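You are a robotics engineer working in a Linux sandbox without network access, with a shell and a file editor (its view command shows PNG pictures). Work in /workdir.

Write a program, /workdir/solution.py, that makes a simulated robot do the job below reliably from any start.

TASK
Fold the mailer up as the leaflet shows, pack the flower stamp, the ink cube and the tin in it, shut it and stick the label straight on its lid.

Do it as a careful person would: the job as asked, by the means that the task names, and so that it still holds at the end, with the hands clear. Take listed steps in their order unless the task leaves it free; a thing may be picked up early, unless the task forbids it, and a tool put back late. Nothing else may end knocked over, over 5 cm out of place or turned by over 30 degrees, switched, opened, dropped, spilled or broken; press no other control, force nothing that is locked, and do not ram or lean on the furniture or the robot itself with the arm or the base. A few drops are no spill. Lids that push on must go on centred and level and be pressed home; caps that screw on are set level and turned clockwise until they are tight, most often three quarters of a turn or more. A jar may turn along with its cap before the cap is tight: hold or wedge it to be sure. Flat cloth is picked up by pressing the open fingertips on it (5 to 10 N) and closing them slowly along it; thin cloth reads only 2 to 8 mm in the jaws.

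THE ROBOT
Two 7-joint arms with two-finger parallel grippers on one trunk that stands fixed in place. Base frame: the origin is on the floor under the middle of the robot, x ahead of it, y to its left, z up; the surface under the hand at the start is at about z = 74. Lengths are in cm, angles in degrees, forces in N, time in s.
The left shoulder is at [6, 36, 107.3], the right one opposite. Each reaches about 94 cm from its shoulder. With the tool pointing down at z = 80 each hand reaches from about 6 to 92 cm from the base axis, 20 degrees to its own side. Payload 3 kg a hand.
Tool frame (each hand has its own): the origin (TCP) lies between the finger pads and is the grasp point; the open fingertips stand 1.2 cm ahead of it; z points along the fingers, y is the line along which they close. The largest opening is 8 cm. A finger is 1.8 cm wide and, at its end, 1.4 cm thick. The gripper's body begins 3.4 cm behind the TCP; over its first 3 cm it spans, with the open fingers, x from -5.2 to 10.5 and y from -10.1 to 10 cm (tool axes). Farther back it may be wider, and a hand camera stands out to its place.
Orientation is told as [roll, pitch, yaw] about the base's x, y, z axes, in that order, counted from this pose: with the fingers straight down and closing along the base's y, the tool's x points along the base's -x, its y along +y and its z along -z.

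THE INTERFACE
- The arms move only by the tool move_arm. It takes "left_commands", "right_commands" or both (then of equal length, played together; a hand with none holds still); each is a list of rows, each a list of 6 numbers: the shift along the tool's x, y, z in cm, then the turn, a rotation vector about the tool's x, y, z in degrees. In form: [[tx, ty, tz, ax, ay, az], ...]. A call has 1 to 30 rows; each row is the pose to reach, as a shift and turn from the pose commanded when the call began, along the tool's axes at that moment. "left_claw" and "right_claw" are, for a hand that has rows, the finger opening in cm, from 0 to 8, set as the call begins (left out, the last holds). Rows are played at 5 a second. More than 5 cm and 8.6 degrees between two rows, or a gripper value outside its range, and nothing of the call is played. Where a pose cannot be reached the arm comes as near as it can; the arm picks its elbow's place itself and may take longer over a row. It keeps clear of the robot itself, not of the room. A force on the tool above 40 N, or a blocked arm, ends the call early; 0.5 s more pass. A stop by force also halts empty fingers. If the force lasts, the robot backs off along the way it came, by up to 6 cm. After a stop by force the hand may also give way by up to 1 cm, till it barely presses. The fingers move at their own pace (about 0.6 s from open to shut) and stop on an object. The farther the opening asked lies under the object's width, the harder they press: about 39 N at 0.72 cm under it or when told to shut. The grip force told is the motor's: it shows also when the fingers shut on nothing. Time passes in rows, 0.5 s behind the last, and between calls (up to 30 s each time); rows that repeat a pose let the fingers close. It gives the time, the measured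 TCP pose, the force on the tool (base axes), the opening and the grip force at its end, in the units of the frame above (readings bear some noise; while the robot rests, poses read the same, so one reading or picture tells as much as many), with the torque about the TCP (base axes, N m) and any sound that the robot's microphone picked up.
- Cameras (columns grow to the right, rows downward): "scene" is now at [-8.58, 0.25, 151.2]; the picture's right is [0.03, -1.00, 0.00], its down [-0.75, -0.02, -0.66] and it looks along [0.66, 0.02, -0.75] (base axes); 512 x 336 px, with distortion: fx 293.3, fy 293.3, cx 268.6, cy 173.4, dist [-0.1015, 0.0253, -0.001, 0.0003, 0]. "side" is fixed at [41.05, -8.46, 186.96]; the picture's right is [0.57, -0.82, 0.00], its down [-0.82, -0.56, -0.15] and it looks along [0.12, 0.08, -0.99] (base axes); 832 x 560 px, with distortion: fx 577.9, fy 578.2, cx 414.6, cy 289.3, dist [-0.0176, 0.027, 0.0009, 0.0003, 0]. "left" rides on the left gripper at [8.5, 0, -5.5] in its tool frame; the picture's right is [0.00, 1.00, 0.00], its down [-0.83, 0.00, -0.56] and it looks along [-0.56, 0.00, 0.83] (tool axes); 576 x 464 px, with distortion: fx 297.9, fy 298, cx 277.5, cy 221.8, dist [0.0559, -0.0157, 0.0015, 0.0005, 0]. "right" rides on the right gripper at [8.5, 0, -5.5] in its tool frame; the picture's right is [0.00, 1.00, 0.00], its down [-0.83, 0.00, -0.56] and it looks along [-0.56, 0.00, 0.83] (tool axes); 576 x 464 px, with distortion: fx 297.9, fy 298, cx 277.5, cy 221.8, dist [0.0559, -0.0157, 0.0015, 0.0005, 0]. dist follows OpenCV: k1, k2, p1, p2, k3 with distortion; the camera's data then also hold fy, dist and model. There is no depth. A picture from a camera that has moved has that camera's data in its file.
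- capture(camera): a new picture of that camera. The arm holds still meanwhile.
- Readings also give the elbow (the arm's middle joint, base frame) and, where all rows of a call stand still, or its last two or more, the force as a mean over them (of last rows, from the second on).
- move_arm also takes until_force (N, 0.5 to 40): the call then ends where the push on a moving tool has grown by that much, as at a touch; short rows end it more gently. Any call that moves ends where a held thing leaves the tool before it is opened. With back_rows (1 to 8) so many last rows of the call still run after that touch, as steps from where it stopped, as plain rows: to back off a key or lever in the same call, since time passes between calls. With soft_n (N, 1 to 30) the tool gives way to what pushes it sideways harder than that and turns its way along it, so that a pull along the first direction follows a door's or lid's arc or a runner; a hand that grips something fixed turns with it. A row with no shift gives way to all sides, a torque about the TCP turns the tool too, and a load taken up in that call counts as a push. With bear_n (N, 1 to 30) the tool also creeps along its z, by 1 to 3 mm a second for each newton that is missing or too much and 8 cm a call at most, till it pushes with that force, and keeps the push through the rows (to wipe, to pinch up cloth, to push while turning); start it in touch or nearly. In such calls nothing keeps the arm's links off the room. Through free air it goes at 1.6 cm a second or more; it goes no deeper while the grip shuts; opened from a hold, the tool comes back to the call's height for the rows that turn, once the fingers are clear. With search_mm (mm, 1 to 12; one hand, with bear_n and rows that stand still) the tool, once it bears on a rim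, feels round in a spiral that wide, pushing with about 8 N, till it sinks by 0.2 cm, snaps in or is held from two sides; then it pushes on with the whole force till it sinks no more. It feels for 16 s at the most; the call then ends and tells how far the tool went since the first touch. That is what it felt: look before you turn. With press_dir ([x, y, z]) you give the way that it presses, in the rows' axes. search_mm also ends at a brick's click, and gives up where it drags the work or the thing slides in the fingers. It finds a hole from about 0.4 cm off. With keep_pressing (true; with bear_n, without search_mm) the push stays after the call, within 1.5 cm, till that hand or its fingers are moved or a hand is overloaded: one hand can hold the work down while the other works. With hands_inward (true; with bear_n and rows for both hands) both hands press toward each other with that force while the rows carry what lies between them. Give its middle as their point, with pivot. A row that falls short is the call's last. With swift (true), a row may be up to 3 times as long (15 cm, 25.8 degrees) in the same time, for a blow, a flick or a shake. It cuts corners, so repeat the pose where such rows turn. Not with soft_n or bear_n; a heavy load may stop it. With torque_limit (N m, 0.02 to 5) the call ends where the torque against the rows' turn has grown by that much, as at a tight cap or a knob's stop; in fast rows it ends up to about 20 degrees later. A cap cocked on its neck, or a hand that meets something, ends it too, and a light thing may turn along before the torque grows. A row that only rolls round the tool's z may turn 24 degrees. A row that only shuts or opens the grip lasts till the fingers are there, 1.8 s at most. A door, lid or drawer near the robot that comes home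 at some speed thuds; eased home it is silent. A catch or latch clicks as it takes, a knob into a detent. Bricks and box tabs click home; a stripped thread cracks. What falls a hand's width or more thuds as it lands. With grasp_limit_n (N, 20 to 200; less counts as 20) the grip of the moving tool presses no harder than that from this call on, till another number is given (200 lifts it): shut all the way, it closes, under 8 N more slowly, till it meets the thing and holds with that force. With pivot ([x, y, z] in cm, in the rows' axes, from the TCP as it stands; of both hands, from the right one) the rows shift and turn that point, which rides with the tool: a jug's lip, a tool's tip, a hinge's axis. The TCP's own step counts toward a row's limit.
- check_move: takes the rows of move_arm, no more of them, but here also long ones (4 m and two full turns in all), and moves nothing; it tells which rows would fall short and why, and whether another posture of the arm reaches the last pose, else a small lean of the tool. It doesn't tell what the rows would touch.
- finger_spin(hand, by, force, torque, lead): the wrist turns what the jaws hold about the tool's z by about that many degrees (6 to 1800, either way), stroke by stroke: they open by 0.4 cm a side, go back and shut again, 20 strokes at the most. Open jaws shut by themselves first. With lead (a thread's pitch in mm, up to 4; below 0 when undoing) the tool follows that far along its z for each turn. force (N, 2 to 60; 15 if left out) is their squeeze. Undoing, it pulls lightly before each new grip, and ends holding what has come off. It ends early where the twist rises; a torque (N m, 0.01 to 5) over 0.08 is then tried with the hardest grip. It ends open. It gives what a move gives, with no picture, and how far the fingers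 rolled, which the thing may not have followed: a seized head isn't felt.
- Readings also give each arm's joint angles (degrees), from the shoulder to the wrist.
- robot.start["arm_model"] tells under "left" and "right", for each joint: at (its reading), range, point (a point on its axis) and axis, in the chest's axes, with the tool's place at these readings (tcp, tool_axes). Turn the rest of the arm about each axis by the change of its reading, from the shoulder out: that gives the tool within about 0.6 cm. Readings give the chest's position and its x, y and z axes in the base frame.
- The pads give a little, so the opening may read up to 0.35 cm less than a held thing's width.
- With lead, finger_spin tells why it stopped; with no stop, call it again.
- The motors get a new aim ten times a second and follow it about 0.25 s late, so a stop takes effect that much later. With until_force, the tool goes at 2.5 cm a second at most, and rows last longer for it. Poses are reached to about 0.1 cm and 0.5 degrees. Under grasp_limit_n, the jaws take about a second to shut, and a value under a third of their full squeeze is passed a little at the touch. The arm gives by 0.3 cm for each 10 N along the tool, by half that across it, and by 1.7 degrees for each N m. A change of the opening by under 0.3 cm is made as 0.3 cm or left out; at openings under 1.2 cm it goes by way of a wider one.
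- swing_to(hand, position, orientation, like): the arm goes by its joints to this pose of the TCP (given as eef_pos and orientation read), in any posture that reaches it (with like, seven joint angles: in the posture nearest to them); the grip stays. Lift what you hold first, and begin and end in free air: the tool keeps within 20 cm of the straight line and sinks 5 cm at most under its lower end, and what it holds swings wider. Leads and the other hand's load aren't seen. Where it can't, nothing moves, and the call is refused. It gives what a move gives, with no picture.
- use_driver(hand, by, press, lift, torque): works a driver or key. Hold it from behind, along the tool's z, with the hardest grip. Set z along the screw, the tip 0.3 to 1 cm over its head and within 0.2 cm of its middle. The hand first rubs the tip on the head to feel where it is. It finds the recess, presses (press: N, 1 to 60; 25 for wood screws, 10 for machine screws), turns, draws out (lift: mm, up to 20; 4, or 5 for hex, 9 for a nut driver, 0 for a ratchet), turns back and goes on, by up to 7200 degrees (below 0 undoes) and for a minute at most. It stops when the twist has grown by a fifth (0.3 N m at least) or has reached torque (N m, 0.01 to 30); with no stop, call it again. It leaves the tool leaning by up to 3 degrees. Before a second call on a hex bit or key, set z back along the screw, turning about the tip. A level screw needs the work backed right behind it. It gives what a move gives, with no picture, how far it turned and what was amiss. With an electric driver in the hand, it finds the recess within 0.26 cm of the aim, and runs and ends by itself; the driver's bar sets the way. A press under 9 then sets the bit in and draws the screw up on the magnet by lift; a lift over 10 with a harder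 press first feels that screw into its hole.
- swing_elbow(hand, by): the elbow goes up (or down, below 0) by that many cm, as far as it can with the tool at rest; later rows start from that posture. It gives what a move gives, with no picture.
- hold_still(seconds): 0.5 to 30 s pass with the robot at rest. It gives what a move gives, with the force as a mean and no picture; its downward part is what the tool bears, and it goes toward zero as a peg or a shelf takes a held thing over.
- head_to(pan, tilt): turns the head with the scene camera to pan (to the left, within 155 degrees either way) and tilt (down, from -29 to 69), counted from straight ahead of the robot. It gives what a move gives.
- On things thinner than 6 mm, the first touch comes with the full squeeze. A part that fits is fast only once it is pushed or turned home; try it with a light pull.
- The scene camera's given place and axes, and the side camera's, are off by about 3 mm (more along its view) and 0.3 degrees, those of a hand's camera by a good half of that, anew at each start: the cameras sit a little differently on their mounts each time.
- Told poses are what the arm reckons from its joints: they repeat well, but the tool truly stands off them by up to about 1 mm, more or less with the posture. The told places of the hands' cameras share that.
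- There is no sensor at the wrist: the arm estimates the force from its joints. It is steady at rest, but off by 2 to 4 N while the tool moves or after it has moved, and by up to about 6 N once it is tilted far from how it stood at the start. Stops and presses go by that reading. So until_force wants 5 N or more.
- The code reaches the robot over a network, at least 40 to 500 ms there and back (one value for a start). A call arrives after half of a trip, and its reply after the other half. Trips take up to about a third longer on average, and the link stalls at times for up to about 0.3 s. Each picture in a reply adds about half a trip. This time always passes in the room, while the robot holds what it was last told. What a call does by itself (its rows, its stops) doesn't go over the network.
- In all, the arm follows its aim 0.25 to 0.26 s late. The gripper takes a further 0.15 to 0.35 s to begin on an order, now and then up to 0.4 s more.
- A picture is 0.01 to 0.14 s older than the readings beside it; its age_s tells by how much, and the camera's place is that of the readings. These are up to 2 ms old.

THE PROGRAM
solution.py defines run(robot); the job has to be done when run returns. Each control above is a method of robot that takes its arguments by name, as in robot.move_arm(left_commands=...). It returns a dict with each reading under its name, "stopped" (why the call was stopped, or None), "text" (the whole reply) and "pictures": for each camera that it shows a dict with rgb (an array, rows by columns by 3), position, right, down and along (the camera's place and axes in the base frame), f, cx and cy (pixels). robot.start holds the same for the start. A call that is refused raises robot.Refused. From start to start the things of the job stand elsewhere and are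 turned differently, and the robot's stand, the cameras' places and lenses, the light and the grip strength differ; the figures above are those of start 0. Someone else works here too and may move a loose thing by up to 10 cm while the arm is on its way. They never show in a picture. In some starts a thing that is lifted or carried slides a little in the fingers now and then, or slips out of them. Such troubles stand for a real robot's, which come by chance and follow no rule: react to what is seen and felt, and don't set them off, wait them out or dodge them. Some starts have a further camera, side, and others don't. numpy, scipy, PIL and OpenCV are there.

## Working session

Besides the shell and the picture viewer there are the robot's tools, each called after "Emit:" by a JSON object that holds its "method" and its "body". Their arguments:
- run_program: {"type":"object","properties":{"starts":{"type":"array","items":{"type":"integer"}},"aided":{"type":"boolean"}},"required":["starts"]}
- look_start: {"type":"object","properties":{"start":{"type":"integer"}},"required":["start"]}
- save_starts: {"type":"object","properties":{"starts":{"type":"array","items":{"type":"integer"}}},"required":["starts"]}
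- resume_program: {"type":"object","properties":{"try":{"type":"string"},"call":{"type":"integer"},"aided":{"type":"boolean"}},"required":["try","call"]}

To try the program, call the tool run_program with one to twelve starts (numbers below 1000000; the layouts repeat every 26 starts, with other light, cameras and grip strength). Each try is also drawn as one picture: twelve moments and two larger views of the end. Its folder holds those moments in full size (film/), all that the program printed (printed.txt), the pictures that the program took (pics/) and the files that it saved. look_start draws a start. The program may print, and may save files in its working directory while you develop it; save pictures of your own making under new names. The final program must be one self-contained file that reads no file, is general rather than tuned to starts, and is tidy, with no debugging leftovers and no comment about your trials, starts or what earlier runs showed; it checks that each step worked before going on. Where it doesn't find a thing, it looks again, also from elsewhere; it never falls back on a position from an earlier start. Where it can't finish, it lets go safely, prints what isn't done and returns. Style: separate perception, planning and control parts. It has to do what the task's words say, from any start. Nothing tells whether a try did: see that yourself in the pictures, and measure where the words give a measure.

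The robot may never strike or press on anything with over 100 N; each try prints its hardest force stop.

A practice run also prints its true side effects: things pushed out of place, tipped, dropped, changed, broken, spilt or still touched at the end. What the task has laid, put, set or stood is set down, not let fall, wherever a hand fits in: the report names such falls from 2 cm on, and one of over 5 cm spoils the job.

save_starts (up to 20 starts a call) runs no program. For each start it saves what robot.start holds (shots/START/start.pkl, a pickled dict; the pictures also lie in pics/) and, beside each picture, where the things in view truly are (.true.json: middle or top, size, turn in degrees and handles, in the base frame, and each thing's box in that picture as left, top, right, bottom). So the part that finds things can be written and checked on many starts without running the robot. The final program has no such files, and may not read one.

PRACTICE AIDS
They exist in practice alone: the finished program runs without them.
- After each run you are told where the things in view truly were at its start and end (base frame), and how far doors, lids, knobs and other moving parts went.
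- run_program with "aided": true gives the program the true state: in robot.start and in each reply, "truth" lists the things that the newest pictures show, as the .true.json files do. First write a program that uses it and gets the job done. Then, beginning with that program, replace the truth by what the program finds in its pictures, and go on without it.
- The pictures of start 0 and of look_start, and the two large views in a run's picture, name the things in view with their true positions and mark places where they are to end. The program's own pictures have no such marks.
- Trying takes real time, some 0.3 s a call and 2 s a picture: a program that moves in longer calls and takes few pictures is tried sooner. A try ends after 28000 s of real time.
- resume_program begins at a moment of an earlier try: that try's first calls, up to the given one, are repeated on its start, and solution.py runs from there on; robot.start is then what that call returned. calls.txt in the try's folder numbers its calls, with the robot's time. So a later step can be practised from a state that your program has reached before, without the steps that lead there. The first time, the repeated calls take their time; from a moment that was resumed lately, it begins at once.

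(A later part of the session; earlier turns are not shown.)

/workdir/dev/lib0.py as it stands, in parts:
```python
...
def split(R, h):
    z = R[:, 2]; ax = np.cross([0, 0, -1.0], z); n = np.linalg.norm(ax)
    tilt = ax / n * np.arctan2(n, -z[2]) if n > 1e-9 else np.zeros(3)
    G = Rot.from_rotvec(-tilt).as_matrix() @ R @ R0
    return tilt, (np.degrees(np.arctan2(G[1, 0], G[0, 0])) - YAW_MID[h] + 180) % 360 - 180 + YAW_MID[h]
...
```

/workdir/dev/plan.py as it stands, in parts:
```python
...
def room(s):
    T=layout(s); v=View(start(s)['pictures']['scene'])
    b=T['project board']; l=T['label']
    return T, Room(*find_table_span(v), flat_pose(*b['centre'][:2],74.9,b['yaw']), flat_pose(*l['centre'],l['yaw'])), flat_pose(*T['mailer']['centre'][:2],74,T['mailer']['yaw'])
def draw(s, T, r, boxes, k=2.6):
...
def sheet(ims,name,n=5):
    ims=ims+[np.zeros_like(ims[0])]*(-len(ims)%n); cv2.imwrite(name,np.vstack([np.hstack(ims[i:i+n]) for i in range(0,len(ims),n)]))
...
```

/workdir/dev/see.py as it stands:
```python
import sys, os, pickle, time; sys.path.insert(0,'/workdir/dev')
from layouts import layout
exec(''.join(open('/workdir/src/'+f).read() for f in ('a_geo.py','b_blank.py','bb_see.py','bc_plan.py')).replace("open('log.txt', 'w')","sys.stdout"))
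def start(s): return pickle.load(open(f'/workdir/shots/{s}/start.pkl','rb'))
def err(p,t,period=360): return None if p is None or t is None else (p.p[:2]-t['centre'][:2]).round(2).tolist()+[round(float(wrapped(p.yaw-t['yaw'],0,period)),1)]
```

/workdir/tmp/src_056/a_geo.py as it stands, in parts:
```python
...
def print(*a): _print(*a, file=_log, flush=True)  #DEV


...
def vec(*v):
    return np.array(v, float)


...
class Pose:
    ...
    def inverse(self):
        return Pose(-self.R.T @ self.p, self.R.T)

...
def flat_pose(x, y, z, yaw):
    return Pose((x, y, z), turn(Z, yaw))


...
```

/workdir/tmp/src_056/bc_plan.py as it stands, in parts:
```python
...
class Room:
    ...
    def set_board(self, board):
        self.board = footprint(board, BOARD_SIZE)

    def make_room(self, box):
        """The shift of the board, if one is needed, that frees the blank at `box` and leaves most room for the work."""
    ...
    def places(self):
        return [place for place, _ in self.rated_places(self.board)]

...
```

```bash
cd /workdir; cat > S <<'E'
#!/bin/bash
# S run pattern starts...
r=$(printf %03d $1); pat=$2; shift 2
for s in "$@"; do echo "--- $s"; grep -E "$pat|>>|Trouble|Error|TRUTH" runs/${r}_start$s/log.txt | sed -E "s/  +/ /g; s/ q=.*//; s/f~-?[0-9]+ ?//; s/b~-?[0-9]+ ?//; s/ w=0.0//; s/squeeze/s/; s/\[ /[/g; s/'(line|e) [0-9]+, in /'/g; s/\(the readings are.*//; s/\([0-9.,-]+ -?[0-9]+ 0\) //" | cut -c1-${W:-130} | tr '\n' ';' | sed 's/; s /, /g; s/;/\n/g'; done
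E
W=220 ./S 57 "squeeze [-0-9]|edge| off |elbow|swung|36:|64:" 0 22 18 14
```

```text
--- 0
 s -0.20 h0.06 z0.05 P1 Z-0, 0.10 h0.04 z-0.01 P10 Z1, 0.25 h0.08 z0.00 P12 Z2
32 edge beyond -0.10 floor 0.13: | l p=[-5.08 -12.96 1.25] F=[-1.9 -11.4 2.4] H=20
35 36: F=33 | l p=[-5.15 -11.64 4.7 ] F=[-2.5 -10.5 3.7] H=22
38 64: F=62 | l p=[-5.24 -9.51 6.69] F=[0.7 -7.3 8.1] H=22
 off r c22 [-0.05 -0.01 -1.02] 0.2 [17 45 8 98 34 49 -147]
 off r c44 [-0.24 -0.2 -0.02] 0.8 [30 10 0 137 35 40 -86]
 off l c48 [-0.17 0. -0.47] 0.2 [14 48 12 88 7 72 -158]
 off l c74 [-0.03 0.09 -0.92] 0.2 [4 23 22 146 21 6 -84], -0.20 h0.08 z0.07 P1 Z1, 0.10 h0.04 z0.00 P2 Z-0, 0.40 h0.07 z0.00 P10 Z-1, 0.55 h0.10 z0.04 P11 Z-0
295 edge beyond 0.20 floor 0.17: Lfe=90 Lbe=91 | l p=[-22.51 -1.03 1.31] F=[-10.1 -0.6 -0.9] H=20
298 36: Lt=13 Li=24 Lfe=90 Lbe=91 | l p=[-21.17 -0.98 4.9 ] F=[-8.8 -0.8 5. ] H=20
301 64: Lt=13 Li=54 Lfe=90 Lbe=91 | l p=[-18.84 -1.02 6.73] F=[-0.9 0.4 -1.1] H=20
 off l c121 [-0.03 -0.09 0.63] 0.8 [21 20 19 124 -25 51 61]
 >> 361.9 c136 ['stopped in row 5 (left hand): the held thing left the tool
 ']
 >> 367.5 c138 ['heard: click, click']
 off l c141 [-0.1 -0.11 -0.49] 0.1 [49 24 -10 134 10 21 31]
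 off r c143 [-0.05 -0.02 -0.78] 0.1 [16 20 6 145 43 12 -112], -0.20 h0.03 z0.00 P-2 Z2, 0.10 h0.06 z0.02 P-2 Z1, 0.40 h0.07 z0.08 P-2 Z0
 off r c175 [0.01 -0.36 0.02] 0.2 [16 24 4 147 -12 8 33], 0.70 h0.03 z0.05 P3 Z2, 1.00 h0.01 z0.05 P11 Z4, 1.15 h0.02 z0.05 P12 Z5
463 edge beyond 0.80 floor 0.06: F=88 Lo=90 Lt=96 Li=84 Lfe=90 Lbe=91 | r p=[22.2 -0.92 1.29] F=[13.1 1.4 4.7] H=22
466 36: F=88 Lo=90 Lt=96 Li=84 Lfe=90 Lbe=91 Rt=10 Ri=27 | r p=[20.88 -0.91 4.87] F=[14.1 -0.9 8.8] H=22
469 64: F=88 Lo=90 Lt=96 Li=84 Lfe=90 Lbe=91 Rt=5 Ri=62 | r p=[18.46 -0.91 6.87] F=[3.6 -0.1 8.5] H=22
 off r c188 [0.01 -0.28 0.16] 0.5 [31 15 5 134 -17 38 52]
 off r c191 [0.04 -0.09 0.63] 0.9 [36 18 6 126 -20 49 57]
 >> 531.8 c206 ['heard: click, click']
 off r c210 [-0.06 -0.04 -0.44] 0.2 [56 24 -14 135 16 21 26]
 off l c213 [-0.01 0.08 -0.79] 0.4 [38 8 -6 150 107 26 -144]
 off l c240 [-0.34 -0.13 0.37] 0.8 [45 -30 -53 149 -31 53 -37]
 off l c242 [-0.32 0.05 0.4 ] 0.9 [112 -22 -134 148 -47 22 -40]
 off l c244 [-0.33 0.09 0.44] 0.9 [119 -26 -143 146 -55 19 -34]
 off l c245 [-0.33 0.1 0.42] 0.9 [119 -26 -143 146 -55 19 -34]
 >> 608.2 c246 ['stopped in row 20 (left hand): 40 N 
 ']
 >> 609.5 c247 ['stopped in row 2 (left hand): 49 N 
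 ']
 >> 610.9 c248 ['stopped in row 2 (left hand): 41 N 
 ']
['run', '<module>', 'pack_all', 'pack', 'set_in', 'go', 'go', 'move', " raise Trouble('a move was cut short')", '<run_path>.Trouble: a move was cut short'] [[155, -46, -116, 130, -63, 45, 84], [48, -11, -34, 147, -9, 42,
--- 22
 off l c14 [-0.22 0.14 -0.48] 0.6 [14 30 -2 123 3 25 3]
 off r c16 [-0.03 0.02 -0.99] 0.1 [25 34 6 119 -8 27 -51], -0.20 h0.08 z-0.01 P-0 Z0, 0.10 h0.12 z0.03 P5 Z-0, 0.25 h0.12 z0.00 P8 Z2, 0.40 h0.15 z0.01 P8 Z0, 0.55 h0.17 z0.01 P12 Z2
55 edge beyond 0.20 floor 0.24: | l p=[-5.07 -12.77 1.28] F=[-1.6 -9.8 0.9] H=21
57 36: F=34 | l p=[-5.08 -11.51 4.79] F=[-4.1 -12.3 6. ] H=20
60 64: F=63 | l p=[-5.21 -9.27 6.75] F=[-2.5 -5.4 9.4] H=20
 off r c37 [-0.08 -0.07 -0.97] 0.2 [12 46 15 98 27 49 -148]
 off l c63 [-0.03 0.07 -0.61] 0.1 [14 58 16 71 2 79 -154]
 off l c89 [-0.03 0.08 -1. ] 0.2 [6 27 20 140 7 8 -68], -0.20 h0.01 z0.03 P0 Z1, 0.10 h0.01 z0.01 P0 Z1, 0.40 h0.03 z-0.03 P-0 Z1, 0.70 h0.07 z0.03 P0 Z1, 1.00 h0.07 z0.02 P-0 Z1, 1.30 h0.08 z0.08 P-1 Z0
['run', '<module>', 'left_half', 'side', 'lift_flap', 'lift_edge', ' raise Trouble("a panel\'s edge was not felt")', "<run_path>.Trouble: a panel's edge was not felt"] [[24, 26, 1, 139, -1, 14, 31], [4, 27, 10, 138, 30, 
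--- 18
 off l c14 [-0.09 0.11 -0.27] 0.2 [3 28 -6 128 7 23 -155]
 off r c16 [-0.01 -0.06 -0.91] 0.0 [28 32 12 124 -15 24 -37]
 >> 52.5 c24 ['stopped in row 13 (left hand): 40 N 
 '], -0.20 h0.03 z0.01 P1 Z-1, 0.10 h0.05 z0.01 P2 Z-2, 0.40 h0.07 z0.03 P4 Z-1, 0.55 h0.07 z0.02 P6 Z-1, 0.70 h0.08 z0.01 P6 Z-1, 0.85 h0.10 z0.01 P6 Z-1, 1.00 h0.12 z0.05 P6 Z-2, 1.15 h0.10 z0.01 P7 Z-1, 1.30 h0.12 z0.09 P5 Z-2, 1.45 h0.08 z0.07 P6 Z-1, -0.20 h0.06 z0.04 P-1 Z1, 0.10 h0.05 z0.00 P2 Z1, 0.40 h0.08 z-0.02 P6 Z4, 0.55 h0.12 z-0.02 P8 Z2, 0.70 h0.16 z0.01 P7 Z1, 0.85 h0.18 z0.01 P8 Z2, 1.00 h0.20 z0.02 P10 Z2, 1.15 h0.21 z0.09 P9 Z1, 1.30 h0.17 z0.00 P12 Z3
106 edge beyond 0.95 floor 0.23: | l p=[-5.14 -12.03 1.26] F=[-0.3 -14.8 2.4] H=21
108 36: F=34 | l p=[-5.12 -10.71 4.71] F=[0.4 -15.4 7.7] H=21
112 64: F=60 | l p=[-5.32 -8.58 6.67] F=[0.9 -14.3 18.5] H=21
 off r c62 [0.05 -0.02 -0.82] 0.3 [22 45 13 98 25 54 -157]
 elbow l [-82 63 100 142 -65 76 -121] [-117 14 130 147 -16 43 -154] [0.06 -0.03 -0.12]
 swung 182.2 None [12.3, -10.0, 1.1, 148.2, 0.4, 41.9, -166.9]
 off l c90 [-0.07 -0.04 -0.59] 0.1 [20 43 7 97 12 67 -161]
 off r c108 [-0.08 0.3 0.04] 0.4 [29 45 -4 82 4 52 -159]
 >> 262.4 c110 ['stopped in row 8 (right hand): 40 N 
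 ']
 off l c118 [0.02 0.08 -0.68] 0.2 [11 19 20 151 38 4 -94], -0.20 h0.02 z0.04 P0 Z0, 0.10 h0.01 z-0.01 P1 Z-0, 0.40 h0.05 z0.01 P5 Z0, 0.55 h0.07 z0.01 P8 Z1, 0.70 h0.09 z0.00 P12 Z1
375 edge beyond 0.35 floor 0.14: Lfe=91 Lbe=88 | l p=[-22.35 -0.9 1.25] F=[-9.9 -0. 1.5] H=21
377 36: Lt=12 Li=25 Lfe=91 Lbe=88 | l p=[-21.09 -0.94 4.93] F=[-9.4 -0.8 7.1] H=20
381 64: Lt=6 Li=61 Lfe=91 Lbe=88 | l p=[-18.7 -0.93 6.87] F=[-3.7 -0.1 7.3] H=21
 off l c166 [-0. 0.01 0.53] 0.8 [8 18 35 131 -30 50 67]
 >> 446.2 c184 ['heard: click, click']
 off l c190 [-0.04 0.1 -0.47] 0.4 [50 20 -8 141 10 18 33]
 off r c192 [-0.08 -0.03 -0.72] 0.1 [20 17 7 152 57 10 -120], -0.20 h0.03 z0.03 P-2 Z1, 0.10 h0.03 z0.09 P-1 Z-2, 0.40 h-0.01 z0.04 P4 Z-0, 0.55 h-0.02 z0.04 P7 Z2, 0.70 h-0.03 z0.05 P9 Z2, 0.85 h-0.05 z0.07 P11 Z2, 1.00 h-0.09 z0.04 P13 Z2
549 edge beyond 0.65 floor -0.08: F=88 Lo=90 Lt=89 Li=91 Lfe=90 Lbe=91 | r p=[22.26 -0.97 1.25] F=[14.4 2.8 2.3] H=22
552 36: F=88 Lo=90 Lt=89 Li=91 Lfe=91 Lbe=91 | r p=[20.44 -1.13 4.65] F=[2.5 1.3 -2.1] H=21
555 64: F=88 Lo=90 Lt=89 Li=91 Lfe=91 Lbe=91 | r p=[18.42 -1.11 6.48] F=[2.1 1.7 -0.5] H=21
['run', '<module>', 'right_half', 'side', 'raise_side', " raise Trouble('the side flap did not rise')", '<run_path>.Trouble: the side flap did not rise'] [[43, 10, -23, 152, 101, 35, -150], [40, 16, -2, 135, 1, 28, 36]]
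--- 14
 s -0.20 h0.03 z0.04 P0 Z0, 0.10 h0.02 z0.03 P8 Z2, 0.25 h0.02 z0.00 P7 Z1, 0.40 h0.05 z0.00 P10 Z3, 0.55 h0.08 z0.00 P10 Z2, 0.70 h0.11 z0.00 P13 Z2
31 edge beyond 0.35 floor 0.14: | r p=[5.2 -12.69 1.23] F=[2.3 -13.9 2.1] H=20
33 36: F=33 | r p=[5.15 -11.36 4.65] F=[-0.3 -11.6 3.8] H=19
36 64: F=61 | r p=[5.27 -9.27 6.58] F=[-0.5 -12.1 18.7] H=20
 off l c25 [-0.05 0.1 -0.84] 0.3 [26 36 11 115 44 37 -150]
 elbow r [-98 50 103 145 -55 64 -79] [-142 14 144 149 -11 42 -110] [0.09 0.1 -0.01]
 swung 64.6 None [7.3, -11.9, -4.2, 150.3, -1.7, 41.4, -118.0]
 off l c53 [-0.03 0.03 -0.54] 0.1 [22 48 4 88 14 72 -161]
 off r c75 [0.14 0.1 0.48] 0.6 [53 29 -18 127 24 30 -167]
 off l c79 [0. -0.03 -0.89] 0.1 [12 22 18 146 32 6 -90], -0.20 h0.04 z0.06 P-0 Z-0, 0.10 h0.01 z0.02 P1 Z0, 0.40 h0.02 z0.01 P5 Z-1, 0.55 h0.04 z0.01 P9 Z-0, 0.70 h0.06 z0.02 P11 Z1
272 edge beyond 0.35 floor 0.14: Lfe=91 | l p=[-22.46 -1.06 1.3 ] F=[-10.3 -0.4 0.6] H=21
274 36: Lt=14 Li=22 Lfe=91 | l p=[-21.19 -1.05 4.84] F=[-9.3 0.3 3.3] H=21
277 64: Lt=9 Li=56 Lfe=91 Lbe=87 | l p=[-18.86 -1.03 6.85] F=[-3.4 -0.2 4.9] H=21
 off l c127 [-0.03 0.09 0.6 ] 0.9 [32 19 10 124 -21 50 60]
 >> 331.4 c142 ['heard: click, click']
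 off l c146 [-0.16 0.16 -0.6 ] 0.5 [54 24 -13 134 15 22 30]
 off r c148 [0. 0. -0.75] 0.0 [32 20 -8 145 56 17 -123], -0.20 h0.06 z0.05 P0 Z1, 0.10 h0.04 z0.01 P0 Z1, 0.40 h0.06 z-0.01 P6 Z1, 0.55 h0.10 z-0.01 P8 Z0, 0.70 h0.14 z0.05 P10 Z1, 0.85 h0.12 z0.01 P14 Z1
416 edge beyond 0.50 floor 0.16: F=88 Lo=90 Lt=87 Li=92 Lfe=90 Lbe=90 | r p=[22.46 -1.06 1.25] F=[13.9 -0.1 0.6] H=21
418 36: F=88 Lo=90 Lt=87 Li=92 Lfe=90 Lbe=91 | r p=[20.67 -1.09 4.79] F=[0.4 -0.5 -0.9] H=20
421 64: F=88 Lo=90 Lt=87 Li=92 Lfe=90 Lbe=91 Rfe=94 | r p=[18.61 -1.11 6.71] F=[0.1 -1.4 -0.9] H=20
['run', '<module>', 'right_half', 'side', 'raise_side', " raise Trouble('the side flap did not rise')", '<run_path>.Trouble: the side flap did not rise'] [[47, 12, -17, 149, 111, 31, -149], [33, 10, -2, 146, 1, 23, 29]]
```

```bash
cd /workdir && W=210 ./T 57 0 60 "latch\|released: .*Ro=" | tail -48 | grep -v " off "; W=200 ./T 57 22 200 "== place_blank" | grep -E "==|look|pinched|placed|free|back ear|ears done|righted" | head -30
```

```text
--- 57/0
542 released: (46.0,3.9,0.2 -90 1) Lo=90 Lt=97 Li=83 Lfe=90 Lbe=90 Ro=90 Rt=90 Ri=90 Rfe=90 | r p=[8.34 -1.03 11.59] F=[-2.9 0.1 -0.2] w=3.01 H=20
 misfits [55.5]
 look 13 err [0.1 0.23] 0.6 lid=5/-3
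== pack_all call 215
548 to tin:tin[-26.1 8.3 1.7]/0/114 ink[-33.8 4.9 1.8]/0/108 flo[-41.3 1.6 1.8]/0/118 None 
 see 14 tin (array([-0.4, 0.4]), np.float64(-25.0)) 
553 hover:tin[-26.1 8.3 1.7]/0/114 ink[-33.8 4.9 1.8]/0/108 flo[-41.3 1.6 1.8]/0/118 None | l p=[-26.45 7.96 5.53] F=[-1.2 -0.5 0.6] w=7.04
 see 15 tin (array([-0.3, 0.1]), np.float64(-25.0)) 
559 gripped:tin[-26. 8.2 1.8]/0/114 ink[-33.8 4.9 1.8]/0/108 flo[-41.3 1.6 1.8]/0/118 None | l p=[-26.17 7.99 2.58] F=[-1. -0.3 0.5] w=4.23
562 low+2:tin[0.1 1.8 4.5]/9/154 ink[-33.8 4.9 1.8]/0/108 flo[-41.3 1.6 1.8]/0/118 None | l p=[0.11 1.29 5.26] F=[-0.4 0.4 4.7] w=4.23
564 lowered:tin[0.1 1.9 4.3]/9/155 ink[-33.8 4.9 1.8]/0/108 flo[-41.3 1.6 1.8]/0/118 None | l p=[0.15 1.39 5.08] F=[0.5 -0.2 2.4] w=4.23
566 opened:tin[0.1 2.3 0.8]/0/155 ink[-33.8 4.9 1.8]/0/108 flo[-41.3 1.6 1.8]/0/118 None | l p=[0.04 1.23 5. ] F=[-1.6 -0.2 2.2] w=5.22
567 up 3:tin[0.1 2.3 0.8]/0/155 ink[-33.8 4.9 1.8]/0/108 flo[-41.3 1.6 1.8]/0/118 None | l p=[-0.06 1.06 6. ] F=[0.2 1.4 0. ] w=5.22
569 to ink cube:tin[0.1 2.3 0.8]/0/155 ink[-33.8 4.9 1.8]/0/108 flo[-41.3 1.6 1.8]/0/118 None 
 see 17 ink cube (array([-0.2, 0.2]), np.float64(1.0)) 
575 hover:tin[0.1 2.3 0.8]/0/155 ink[-33.8 4.9 1.8]/0/108 flo[-41.3 1.6 1.8]/0/118 None | l p=[-34.1 4.68 5.72] F=[-0.4 -0.7 -0.3] w=6.05
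 see 18 ink cube (array([-0.2, 0.4]), np.float64(-3.0)) 
580 gripped:tin[0.1 2.3 0.8]/0/155 ink[-33.7 4.9 1.8]/0/109 flo[-41.3 1.6 1.8]/0/118 None | l p=[-34.25 4.65 2.72] F=[-1.1 0.1 1.1] w=3.31
585 low+2:tin[0.1 2.3 0.8]/0/155 ink[-3.2 -2. 4.1]/0/179 flo[-41.3 1.6 1.8]/0/118 None | l p=[-3.2 -2.7 5.02] F=[-1.3 -0.8 1.6] w=3.31
586 lowered:tin[0.1 2.3 0.9]/1/155 ink[-3.2 -2. 3.6]/0/179 flo[-41.3 1.6 1.8]/0/118 None | l p=[-3.16 -2.67 4.52] F=[-1.9 -1.3 3.5] w=3.31
588 opened:tin[0.1 2.3 0.9]/1/155 ink[-3.2 -1.9 0.9]/0/179 flo[-41.3 1.6 1.8]/0/118 None | l p=[-3.2 -2.76 4.54] F=[-1.3 0.3 3.2] w=4.3
590 up 3:tin[0.1 2.3 0.8]/0/155 ink[-3.2 -1.9 0.9]/0/179 flo[-41.3 1.6 1.8]/0/118 None | l p=[-3.07 -2.68 6.11] F=[-1. -0.6 -0.4] w=4.3
592 to flower stamp:tin[0.1 2.3 0.8]/0/155 ink[-3.2 -1.9 0.9]/0/179 flo[-41.3 1.6 1.8]/0/118 None 
 see 20 flower stamp (array([-0.2, 0.1]), np.float64(-1.0)) 
598 hover:tin[0.1 2.3 0.8]/0/155 ink[-3.2 -1.9 0.9]/0/179 flo[-41.3 1.6 1.8]/0/118 None | l p=[-41.45 1.07 6.1 ] F=[0.3 1. -0.9] w=7.61
 see 21 flower stamp (array([-0.3, 0.3]), np.float64(-1.0)) 
603 gripped:tin[0.1 2.3 0.8]/0/155 ink[-3.2 -1.9 0.9]/0/179 flo[-41.1 1.3 1.8]/0/118 None | l p=[-41.7 0.97 3.12] F=[-1. 0.2 0. ] w=4.9
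 >> 608.2 c246 ['stopped in row 20 (left hand): 40 N ; ']
 >> 609.5 c247 ['stopped in row 2 (left hand): 49 N ; ']
 >> 610.9 c248 ['stopped in row 2 (left hand): 41 N ; ']
['run', '<module>', 'pack_all', 'pack', 'set_in', 'go', 'go', 'move', " raise Trouble('a move was cut short')", '<run_path>.Trouble: a move was cut short'] [[155, -46, -116, 130, -63, 45, 84], [48, -11, -34, 14
== end call 248
== place_blank call 39
86 pinched: (54.4,0.2,0.6 -119 0) F=88 | r p=[5.02 -5.83 5.73] F=[1.4 0.8 -2. ] w=0.15
88 pinched low: (54.5,0.3,0.1 -119 0) F=89 | r p=[4.92 -5.8 5.21] F=[1.2 0.8 -0.9] w=0.15
92 placed: (50.0,-6.0,0.1 -90 0) F=90 | r p=[4.98 -5.88 5.26] F=[1.6 0.3 0.4] w=0.15
 look 8 err [0.13 0.12] -0.2 F=53/90
== crease_back call 48
105 pinched: (47.6,-6.2,0.7 -89 4) F=86 B=3 | r p=[5.02 -5.89 5.72] F=[0.4 0.7 -0.2] w=0.17
109 pinched low: (47.6,-6.2,0.1 -89 0) F=90 | r p=[5. -5.82 4.73] F=[1. -0.4 0.9] w=0.17
110 placed: (50.0,-6.0,0.1 -90 0) F=90 | r p=[5.03 -5.88 4.7 ] F=[0.5 1.3 1.1] w=0.17
 look 9 err [0.09 0.1 ] 0.2 F=39/87 B=46/50 lid=3/-0
== first_half call 68
 look 10 err [0.11 0.2 ] 0.5 F=85/85 B=85/84 lid=1/0
== left_half call 91
224 at back ear: f~83 b~82 (51.3,-6.3,0.1 -86 0) | l p=[-13.61 4.61 3.3 ] F=[0.3 3.9 0.1] w=6.03 H=21
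227 60 back ear: f~83 (51.3,-6.3,0.1 -86 0) Lbe=60 | l p=[-10.52 -0.15 4.19] F=[-0.8 5.7 -1.4] w=6.03 H=22
237 deep back ear: (51.3,-6.3,0.1 -86 0) F=85 B=71 Lbe=153 | l p=[-2.15 2.18 4.22] F=[1.5 3.4 0.2] w=6.03 H=21
240 back ear back: f~85 b~70 (51.3,-6.3,0.1 -86 0) Lbe=90 | l p=[-10.04 -0.23 4.2 ] F=[1.4 4.2 -1.3] w=6.03 H=21
260 ears done: b~70 (51.3,-6.3,0.1 -86 0) F=77 Lfe=90 Lbe=90
268 back righted: f~78 b~82 (51.3,-6.3,0.1 -86 0) Lbe=90 | l p=[-17.27 4.21 14.62] F=[2.6 5.2 -1.1] w=8.0 H=21
275 front righted: b~82 (51.3,-6.3,0.1 -86 0) F=86 Lfe=90 Lbe=90 | l p=[-3.9 -8.34 11.41] F=[1.4 2. -0.2] w=6.0 H=20
 look 11 err [-0. 0.01] 0.1 F=85/86 B=84/71 lid=3/1 Lfe=90/90 Lbe=90/90
== end call 124
```

View /workdir/runs/057_start0/film.png

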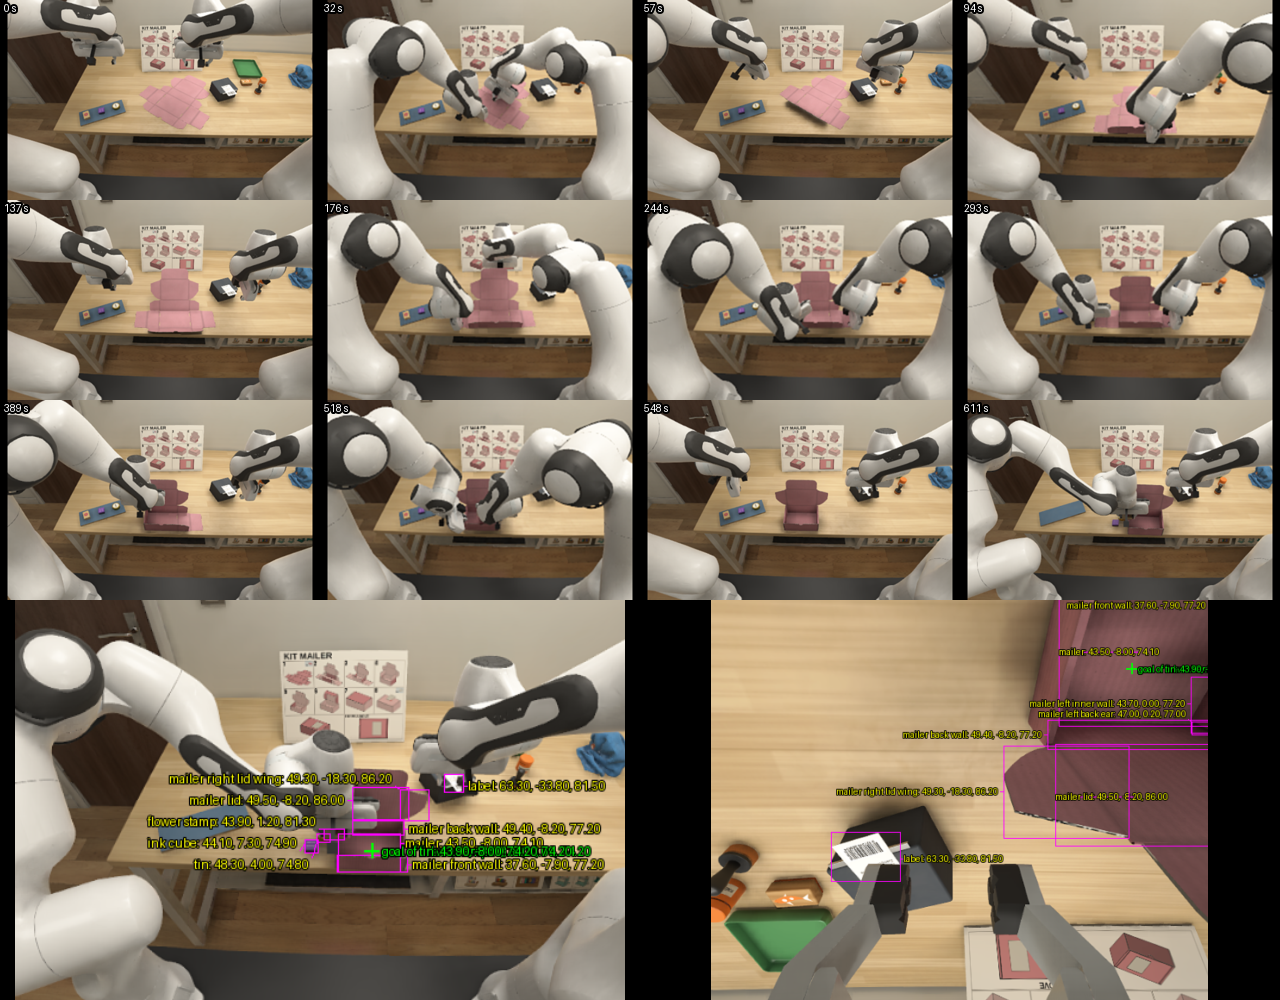

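```bash
cd /workdir && ls runs/057_start22/*.pkl | tr '\n' ' '; grep -E "board" runs/057_start22/log.txt | cut -c1-200; cat > dev/show.py <<'E'
import sys, pickle, numpy as np, cv2
# show.py out scale x0 y0 x1 y1 files...
out, k = sys.argv[1], float(sys.argv[2]); x0, y0, x1, y1 = map(int, sys.argv[3:7]); ims = []
for f in sys.argv[7:]:
    im = np.uint8(pickle.load(open(f, 'rb'))['pic']['rgb'])[y0:y1, x0:x1, ::-1] if f.endswith('pkl') else cv2.imread(f)[y0:y1, x0:x1]
    im = cv2.resize(im, None, fx=k, fy=k, interpolation=cv2.INTER_CUBIC if k > 1 else cv2.INTER_AREA); cv2.putText(im, f.split('/')[-1][:12], (3, 14), 0, 0.5, (0, 255, 255), 1); ims.append(im)
h, w = max(i.shape[0] for i in ims), max(i.shape[1] for i in ims); n = max(1, min(len(ims), 1400 // w))
ims = [np.pad(i, ((0, h - i.shape[0]), (0, w - i.shape[1]), (0, 0))) for i in ims] + [np.zeros((h, w, 3), np.uint8)] * (-len(ims) % n)
cv2.imwrite(out, np.vstack([np.hstack(ims[i:i + n]) for i in range(0, len(ims), n)]))
E
python3 dev/show.py tmp/a.png 2 130 90 360 240 runs/057_start22/v0[146789]_scene.pkl
```

```text
runs/057_start22/v01_scene.pkl runs/057_start22/v02_left.pkl runs/057_start22/v03_right.pkl runs/057_start22/v04_scene.pkl runs/057_start22/v05_scene.pkl runs/057_start22/v06_scene.pkl runs/057_start22/v07_scene.pkl runs/057_start22/v08_scene.pkl runs/057_start22/v09_scene.pkl runs/057_start22/v10_scene.pkl runs/057_start22/v11_scene.pkl == clear_board call 6
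25 board slid [1.3  3.57 0.  ]: (56.3,-0.7,0.1 -118 0)  | l p=[-25.06  -7.68   2.29] F=[1.  1.4 9.4] w=6.0 H=20 q=[ 13  34  -1 122   4  23   2]
board [56.8 25.6 74.9] 84.0 [57.5, 25.7, 74.5] 86.0
```

View /workdir/tmp/a.png

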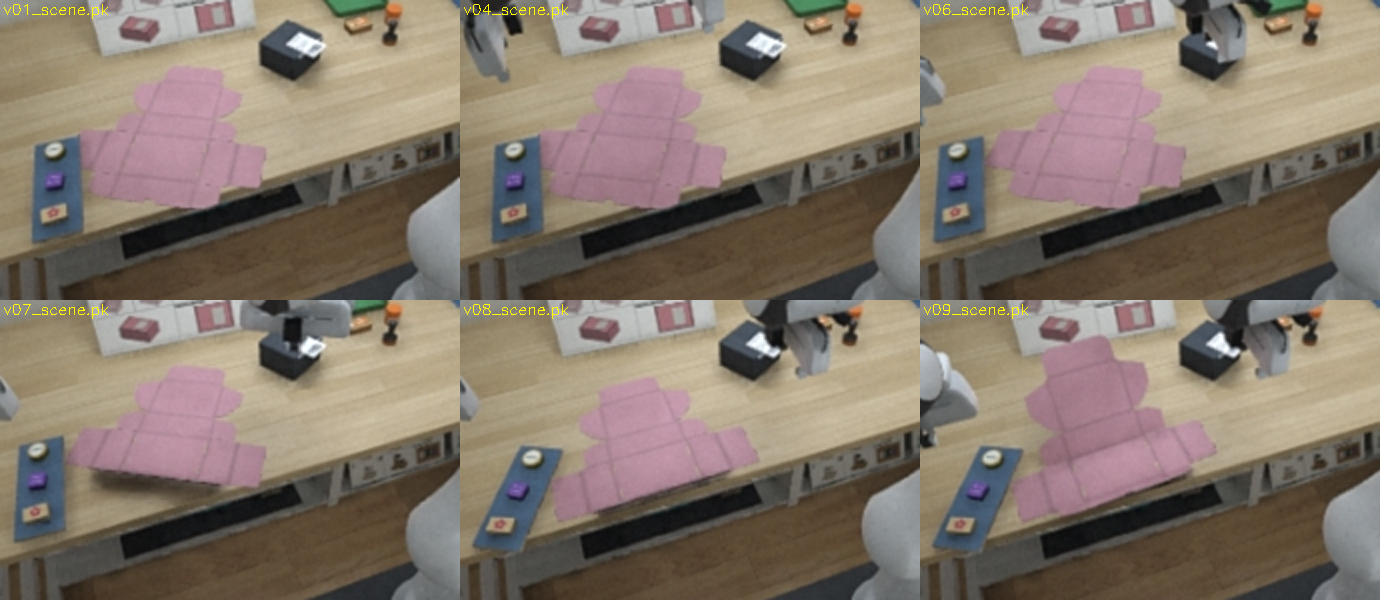

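```bash
cd /workdir && cat dev/plan.py | head -40; sed -n 1,60p dev/chk.py
```

```text
from see import *
def room(s):
    T=layout(s); v=View(start(s)['pictures']['scene'])
    b=T['project board']; l=T['label']
    return T, Room(*find_table_span(v), flat_pose(*b['centre'][:2],74.9,b['yaw']), flat_pose(*l['centre'],l['yaw'])), flat_pose(*T['mailer']['centre'][:2],74,T['mailer']['yaw'])
def draw(s, T, r, boxes, k=2.6):
    im=np.full((int(80*k),int(115*k),3),255,np.uint8)
    px=lambda P: np.int32(np.column_stack([(58-np.asarray(P)[:,1])*k,(98-np.asarray(P)[:,0])*k]))
    for b,c in boxes:
        for o in mailer_outlines(b,{}): cv2.polylines(im,[px(o)],True,c,1)
    for pts,c in ((r.board,(200,80,0)),(r.feeder,(0,0,0))): cv2.polylines(im,[cv2.convexHull(px(pts))],True,c,2)
    for x in (r.edge,r.leaflet): cv2.polylines(im,[px([(x,58),(x,-57)])],False,(0,140,0),1)
    cv2.putText(im,f'{s}',(3,14),0,0.5,(0,0,0),1); cv2.rectangle(im,(0,0),im.shape[1::-1],(128,128,128))
    return im
def sheet(ims,name,n=5):
    ims=ims+[np.zeros_like(ims[0])]*(-len(ims)%n); cv2.imwrite(name,np.vstack([np.hstack(ims[i:i+n]) for i in range(0,len(ims),n)]))
if __name__=='__main__':
    ims=[]
    for s in range(26):
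        T,r,b=room(s); P=r.places(); ims.append(draw(s,T,r,[(b,(0,0,255)),(P[0],(190,190,190))]))
        print(s,f'edge {r.edge} leaf {r.leaflet}',b.p[:2],round(b.yaw),[p.p[:2].tolist() for p in P],np.round(r.costs,1),'board in',intrusion(BLANK_ZONES,[(*b.p[:2],b.yaw)],r.board,0).round(1))
    sheet(ims,'/workdir/tmp/a.png')
"""offline checker: hand / arm geometry against the mailer"""
import itertools, pickle, os
import numpy as np, cv2
from scipy.spatial.transform import Rotation as Rot
from scipy.spatial import cKDTree
def _boxpts(x, y, z, d=0.4):
    g = [np.linspace(a, b, max(2, int(abs(b - a) / d) + 2)) for a, b in (x, y, z)]
    P = np.array(np.meshgrid(*g, indexing='ij')).reshape(3, -1).T
    on = np.zeros(len(P), bool)
    for k, (a, b) in enumerate((x, y, z)): on |= (P[:, k] == a) | (P[:, k] == b)
    return P[on]
def hand_parts(w):
    F = []
    for s in (1, -1):
        p = _boxpts((-.9, .9), (0, 1), (-3.4, 1.2), 0.2); p[:, 1] *= np.interp(p[:, 2], [-3.4, -2.2, -0.3, 1.2], [2.6, 2.6, 1.5, 1.4]); p[:, 0] *= np.interp(p[:, 2], [-3.4, -0.3, 1.2], [1.17, 1.0, 1.0]); p[:, 1] = s * (p[:, 1] + w / 2); F.append(p)
    B = _boxpts((-1, 1), (-10.1, 10.1), (-10.5, -3.4), 0.2); B[:, 0] *= np.interp(abs(B[:, 1]), [0, 3, 10.1], [3.15, 3.1, 2.1]) * np.interp(B[:, 2], [-7, -3.4], [1, 0.7])
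    C = _boxpts((-1.1, 1.1), (-1.8, 1.8), (-1.1, 1.1)) @ Rot.from_euler('y', -34, degrees=True).as_matrix().T + [9.3, 0, -6.7]
    C = np.vstack([C, np.linspace([3, 0, -9.6], [8.5, 0, -7.3], 10)])
    a = np.linspace(0, 6.28, 40); FL = np.array([[4.5 * np.cos(t), 4.5 * np.sin(t), z] for t in a for z in np.arange(-26, -10.5, 0.7)])
    return dict(finger=np.vstack(F), body=B[::3], block=_boxpts((-5.2, -3), (-2.2, 2.2), (-7.9, -3.8)), cam=C, flange=FL, plug=_boxpts((-1, 1), (-10, -4), (-12.6, -10.5)))
_HP = {}
def hand_world(p, R, w):
    if w not in _HP: _HP[w] = hand_parts(w)
    return {k: v @ R.T + p for k, v in _HP[w].items()}
def poly_dist(P, poly):
    o = poly[0]; n = np.cross(poly[1] - o, poly[-1] - o); n /= np.linalg.norm(n); u = (poly[1] - o) / np.linalg.norm(poly[1] - o); v = np.cross(n, u)
    q = np.column_stack([(P - o) @ u, (P - o) @ v]); h = (P - o) @ n; V = np.column_stack([(poly - o) @ u, (poly - o) @ v])
    d = np.full(len(P), 1e9); inside = np.zeros(len(P), bool)
    for a, b in zip(V, np.roll(V, -1, 0)):
        t = np.clip((q - a) @ (b - a) / ((b - a) @ (b - a)), 0, 1); d = np.minimum(d, np.linalg.norm(q - a - t[:, None] * (b - a), axis=1))
        with np.errstate(all='ignore'): inside ^= ((a[1] > q[:, 1]) != (b[1] > q[:, 1])) & (q[:, 0] < (b[0] - a[0]) * (q[:, 1] - a[1]) / (b[1] - a[1]) + a[0])
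    d[inside] = 0
    return np.hypot(d, h).min() - 0.075
class Kin:
    def __init__(s, m):
        s.at = np.array(m['at']); s.rng = np.array(m['range']); s.pt = np.array(m['point']) + [0, 0, 107.3]; s.ax = np.array(m['axis']); s.ax /= np.linalg.norm(s.ax, axis=1)[:, None]
        s.side = -np.sign(s.pt[0][1]) * np.sign(s.ax[5][1]); s.tcp = np.array(m['tcp']) + [0, 0, 107.3]; s.R = np.array(m['tool_axes']).T
    def fk(s, q):
        R = np.eye(3); t = np.zeros(3); pts = []; axs = []
        for p, a, d in zip(s.pt, s.ax, np.radians(q - s.at)):
            pts.append(R @ p + t); axs.append(R @ a)
            K = np.array([[0, -a[2], a[1]], [a[2], 0, -a[0]], [-a[1], a[0], 0]]); r = np.eye(3) + np.sin(d) * K + (1 - np.cos(d)) * K @ K
            t = R @ (p - r @ p) + t; R = R @ r
        return R @ s.tcp + t, R @ s.R, np.array(pts), np.array(axs)
    def ik(s, p, R, q, it=60):
        q = np.array(q, float); mid = getattr(s, 'home', np.array([0, 0, 0, 110, 0, 70, -45.])); wt = np.array([.3, .3, 1, .3, .5, .5, .05])
        for i in range(it):
            p0, R0_, pts, axs = s.fk(q)
            e = np.r_[p - p0, 30 * Rot.from_matrix(R @ R0_.T).as_rotvec()]
            J = np.vstack([np.cross(axs, p0 - pts).T, 30 * axs.T]); Ji = J.T @ np.linalg.inv(J @ J.T + 2 * np.eye(6))
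            n = np.linalg.norm(e); dq = Ji @ (e * min(1, 8 / (n + 1e-9)))
            if i < it - 8: dq += (np.eye(7) - Ji @ J) @ (np.radians(mid - q) * wt * 0.3)
            q = np.clip(q + np.degrees(dq), s.rng[:, 0], s.rng[:, 1])
        return q, n
    def spheres(s, q):
        p, R, pts, axs = s.fk(q); top = p - R[:, 2] * 20.7
        seg = [(pts[1], pts[2], 7), (pts[2], pts[3], 7), (pts[3], pts[4], 6.5), (pts[4], top, 5.5), (pts[4], pts[4] + axs[5] * s.side * 8, 5), (pts[4] + axs[5] * s.side * 8, pts[4] + axs[5] * s.side * 8 + (pts[3] - pts[4]) * 0.4, 3.5)]
        return np.vstack([np.column_stack([np.linspace(a, b, 12), np.full(12, r)]) for a, b, r in seg])
_S = pickle.load(open('/workdir/shots/4/start.pkl', 'rb'))
KIN = {h: Kin(_S['arm_model'][h]) for h in ('left', 'right')}
```

```bash
cd /workdir/dev && cat > plan2.py <<'E'
from plan import *
ims=[]
for s in range(26):
    T,r,b=room(s); sh=r.make_room(b); bd=T['project board']; r.set_board(flat_pose(*(np.array(bd['centre'][:2])+sh[:2]),74.9,bd['yaw'])); P=r.places()
    I=[(np.array(T[n]['centre'][:2])+sh[:2]) for n in ('tin','ink cube','flower stamp')]
    print(s,f'e{r.edge:.0f}',[p.p[:2].tolist() for p in P],np.round(r.costs,0),' items in box',[(P[1].inverse()@vec(*i,74))[:2].round().astype(int).tolist() for i in I],'shoulder',[int(np.linalg.norm(i-(6,36))) for i in I],'feeder',(P[1].inverse()@vec(*T['label feeder']['centre'][:2],74))[:2].round().astype(int).tolist() if 'label feeder' in T else '')
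    ims.append(draw(s,T,r,[(b,(0,0,255)),(P[0],(190,190,190)),(P[1],(0,190,190))],2.3))
sheet(ims,'/workdir/tmp/a.png')
E
python3 plan2.py
```

```text
0 e39 [[46.0, -3.0], [47.0, 4.5]] [0. 0.]  items in box [[-26, 7], [-33, 4], [-41, 0]] shoulder [48, 44, 42] feeder [37, 20]
1 e39 [[46.0, 2.5], [47.0, 11.5]] [0. 1.]  items in box [[-23, 18], [-30, 13], [-37, 8]] shoulder [58, 54, 50] feeder [40, 17]
2 e34 [[46.0, -3.0], [47.0, 5.5]] [0. 0.]  items in box [[-33, 13], [-29, 6], [-26, -2]] shoulder [54, 46, 39] feeder [38, 18]
3 e38 [[45.5, -9.5], [46.5, -2.0]] [0. 0.]  items in box [[-17, 14], [-23, 8], [-28, 2]] shoulder [58, 50, 43] feeder [46, 17]
4 e38 [[45.5, -10.0], [46.0, 1.0]] [1. 0.]  items in box [[-33, 17], [-26, 13], [-19, 9]] shoulder [56, 53, 51] feeder [40, 21]
5 e34 [[43.0, -9.5], [47.0, -0.5]] [1. 0.]  items in box [[-23, 1], [-20, 8], [-16, 16]] shoulder [43, 52, 60] feeder [47, 17]
6 e38 [[45.5, -2.5], [45.5, 10.0]] [0. 1.]  items in box [[-36, 7], [-30, 12], [-23, 17]] shoulder [47, 51, 56] feeder [35, 22]
7 e24 [[41.5, 1.0], [47.0, 11.5]] [1. 1.]  items in box [[-19, 7], [-25, 1], [-31, -5]] shoulder [47, 42, 36] feeder [43, 5]
8 e34 [[43.5, -8.5], [47.0, 2.5]] [0. 0.]  items in box [[-22, 11], [-22, 2], [-21, -6]] shoulder [52, 44, 37] feeder [40, 15]
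9 e28 [[45.0, 2.0], [44.5, 11.0]] [0. 1.]  items in box [[-23, -8], [-25, 1], [-27, 9]] shoulder [31, 39, 47] feeder [39, 12]
10 e38 [[46.0, -3.0], [46.5, 1.0]] [0. 0.]  items in box [[-36, 9], [-36, 18], [-36, 26]] shoulder [49, 58, 66] feeder [29, 24]
11 e28 [[43.5, -3.0], [47.0, 0.5]] [0. 0.]  items in box [[-23, 25], [-21, 17], [-19, 9]] shoulder [67, 60, 53] feeder [48, 10]
12 e28 [[44.0, -2.5], [45.0, 8.0]] [0. 1.]  items in box [[-15, 22], [-19, 15], [-24, 8]] shoulder [62, 54, 47] feeder [41, 12]
13 e28 [[43.5, 10.0], [50.0, 16.5]] [2. 7.]  items in box [[-24, 4], [-26, -4], [-28, -12]] shoulder [48, 40, 33] feeder [39, 8]
14 e29 [[45.0, -4.5], [46.0, 4.5]] [0. 0.]  items in box [[-28, 9], [-25, 1], [-22, -7]] shoulder [48, 41, 34] feeder [43, 9]
15 e38 [[46.0, -3.0], [46.0, 1.0]] [0. 0.]  items in box [[-24, 20], [-31, 24], [-38, 29]] shoulder [60, 64, 68] feeder [34, 23]
16 e24 [[41.5, 6.5], [46.0, 16.5]] [10.  5.]  items in box [[-22, -4], [-30, -2], [-38, 0]] shoulder [36, 39, 43] feeder [40, 3]
17 e38 [[46.0, -3.0], [46.5, 1.5]] [0. 0.]  items in box [[-46, 26], [-40, 20], [-35, 14]] shoulder [67, 60, 54] feeder [29, 23]
18 e34 [[42.0, -3.0], [45.0, 11.0]] [0. 1.]  items in box [[-31, 19], [-27, 12], [-22, 5]] shoulder [58, 51, 44] feeder [38, 18]
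19 e23 [[41.0, 0.0], [47.0, 7.5]] [10.  0.]  items in box [[-27, -15], [-24, -7], [-22, 0]] shoulder [25, 33, 41] feeder [42, 2]
20 e28 [[42.5, -1.5], [47.0, 10.0]] [0. 1.]  items in box [[-33, 11], [-28, 4], [-23, -3]] shoulder [52, 44, 38] feeder [42, 12]
21 e34 [[44.0, 0.0], [47.0, 9.0]] [0. 1.]  items in box [[-19, 8], [-20, 17], [-20, 25]] shoulder [49, 58, 66] feeder [42, 13]
22 e44 [[50.5, -6.0], [51.0, 1.0]] [5. 5.]  items in box [[-24, 15], [-25, 6], [-25, -2]] shoulder [60, 52, 44] feeder [39, 25]
23 e24 [[42.0, 9.0], [44.5, 16.0]] [9. 6.]  items in box [[-36, -1], [-28, 2], [-20, 4]] shoulder [41, 41, 42] feeder [39, 8]
24 e32 [[44.5, -13.0], [47.0, 0.5]] [1. 0.]  items in box [[-34, -3], [-26, -3], [-17, -3]] shoulder [37, 39, 41] feeder [43, 14]
25 e33 [[46.0, -4.5], [46.5, 2.0]] [0. 0.]  items in box [[-27, -2], [-31, 6], [-35, 13]] shoulder [39, 46, 53] feeder [40, 13]
```

View /workdir/tmp/a.png

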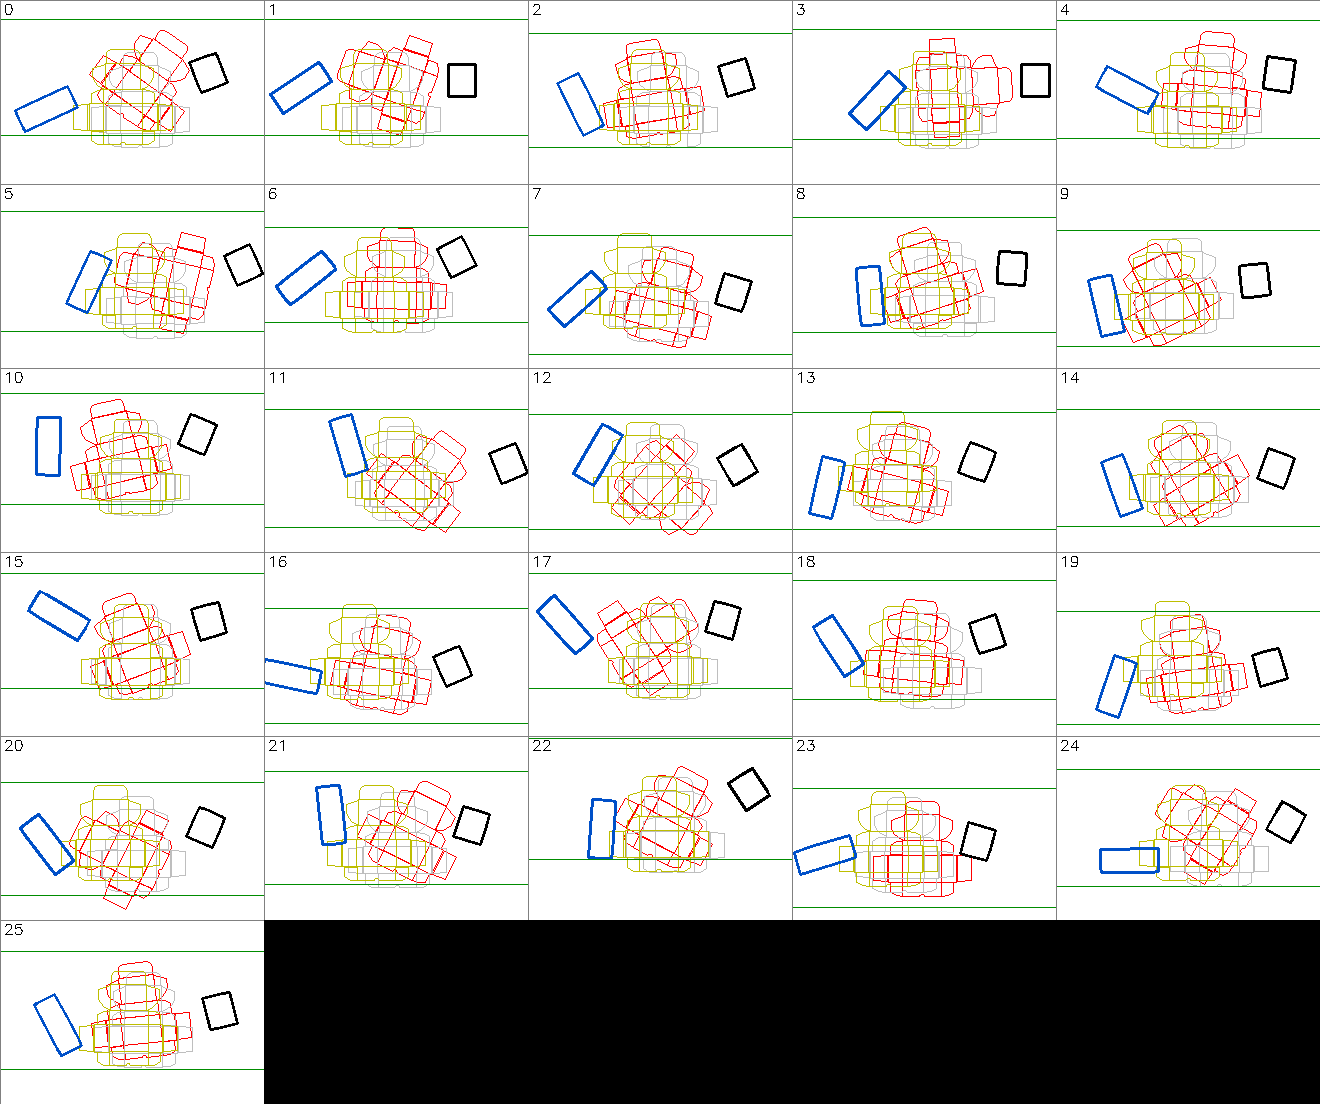

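```bash
cd /workdir && python3 - <<'E'
import pickle,glob
for f in sorted(glob.glob('runs/057_start0/v*.pkl'))[12:]:
    t=pickle.load(open(f,'rb'))['truth']; t=t['things'] if isinstance(t,dict) else t
    print(f[-14:],[(x['name'],x['centre'],x['yaw']) for x in t if x['name'] in('mailer',)])
E
python3 dev/show.py tmp/a.png 0.8 0 0 600 500 runs/057_start0/v1[4569]_*.pkl runs/057_start0/v2[01]*.pkl
```

```text
/v13_scene.pkl [('mailer', [45.8, 4.2, 74.1], -90.0)]
0/v14_left.pkl [('mailer', [45.8, 4.2, 74.1], -90.0)]
0/v15_left.pkl [('mailer', [45.8, 4.2, 74.1], -90.0)]
0/v16_left.pkl [('mailer', [43.4, -9.6, 75.2], -85.0)]
0/v17_left.pkl [('mailer', [42.6, -2.2, 75.2], -95.0)]
0/v18_left.pkl [('mailer', [42.6, -2.2, 75.2], -95.0)]
0/v19_left.pkl [('mailer', [43.3, -5.8, 75.0], -93.0)]
0/v20_left.pkl [('mailer', [43.3, -5.8, 75.0], -93.0)]
0/v21_left.pkl [('mailer', [43.3, -5.8, 75.0], -93.0)]
```

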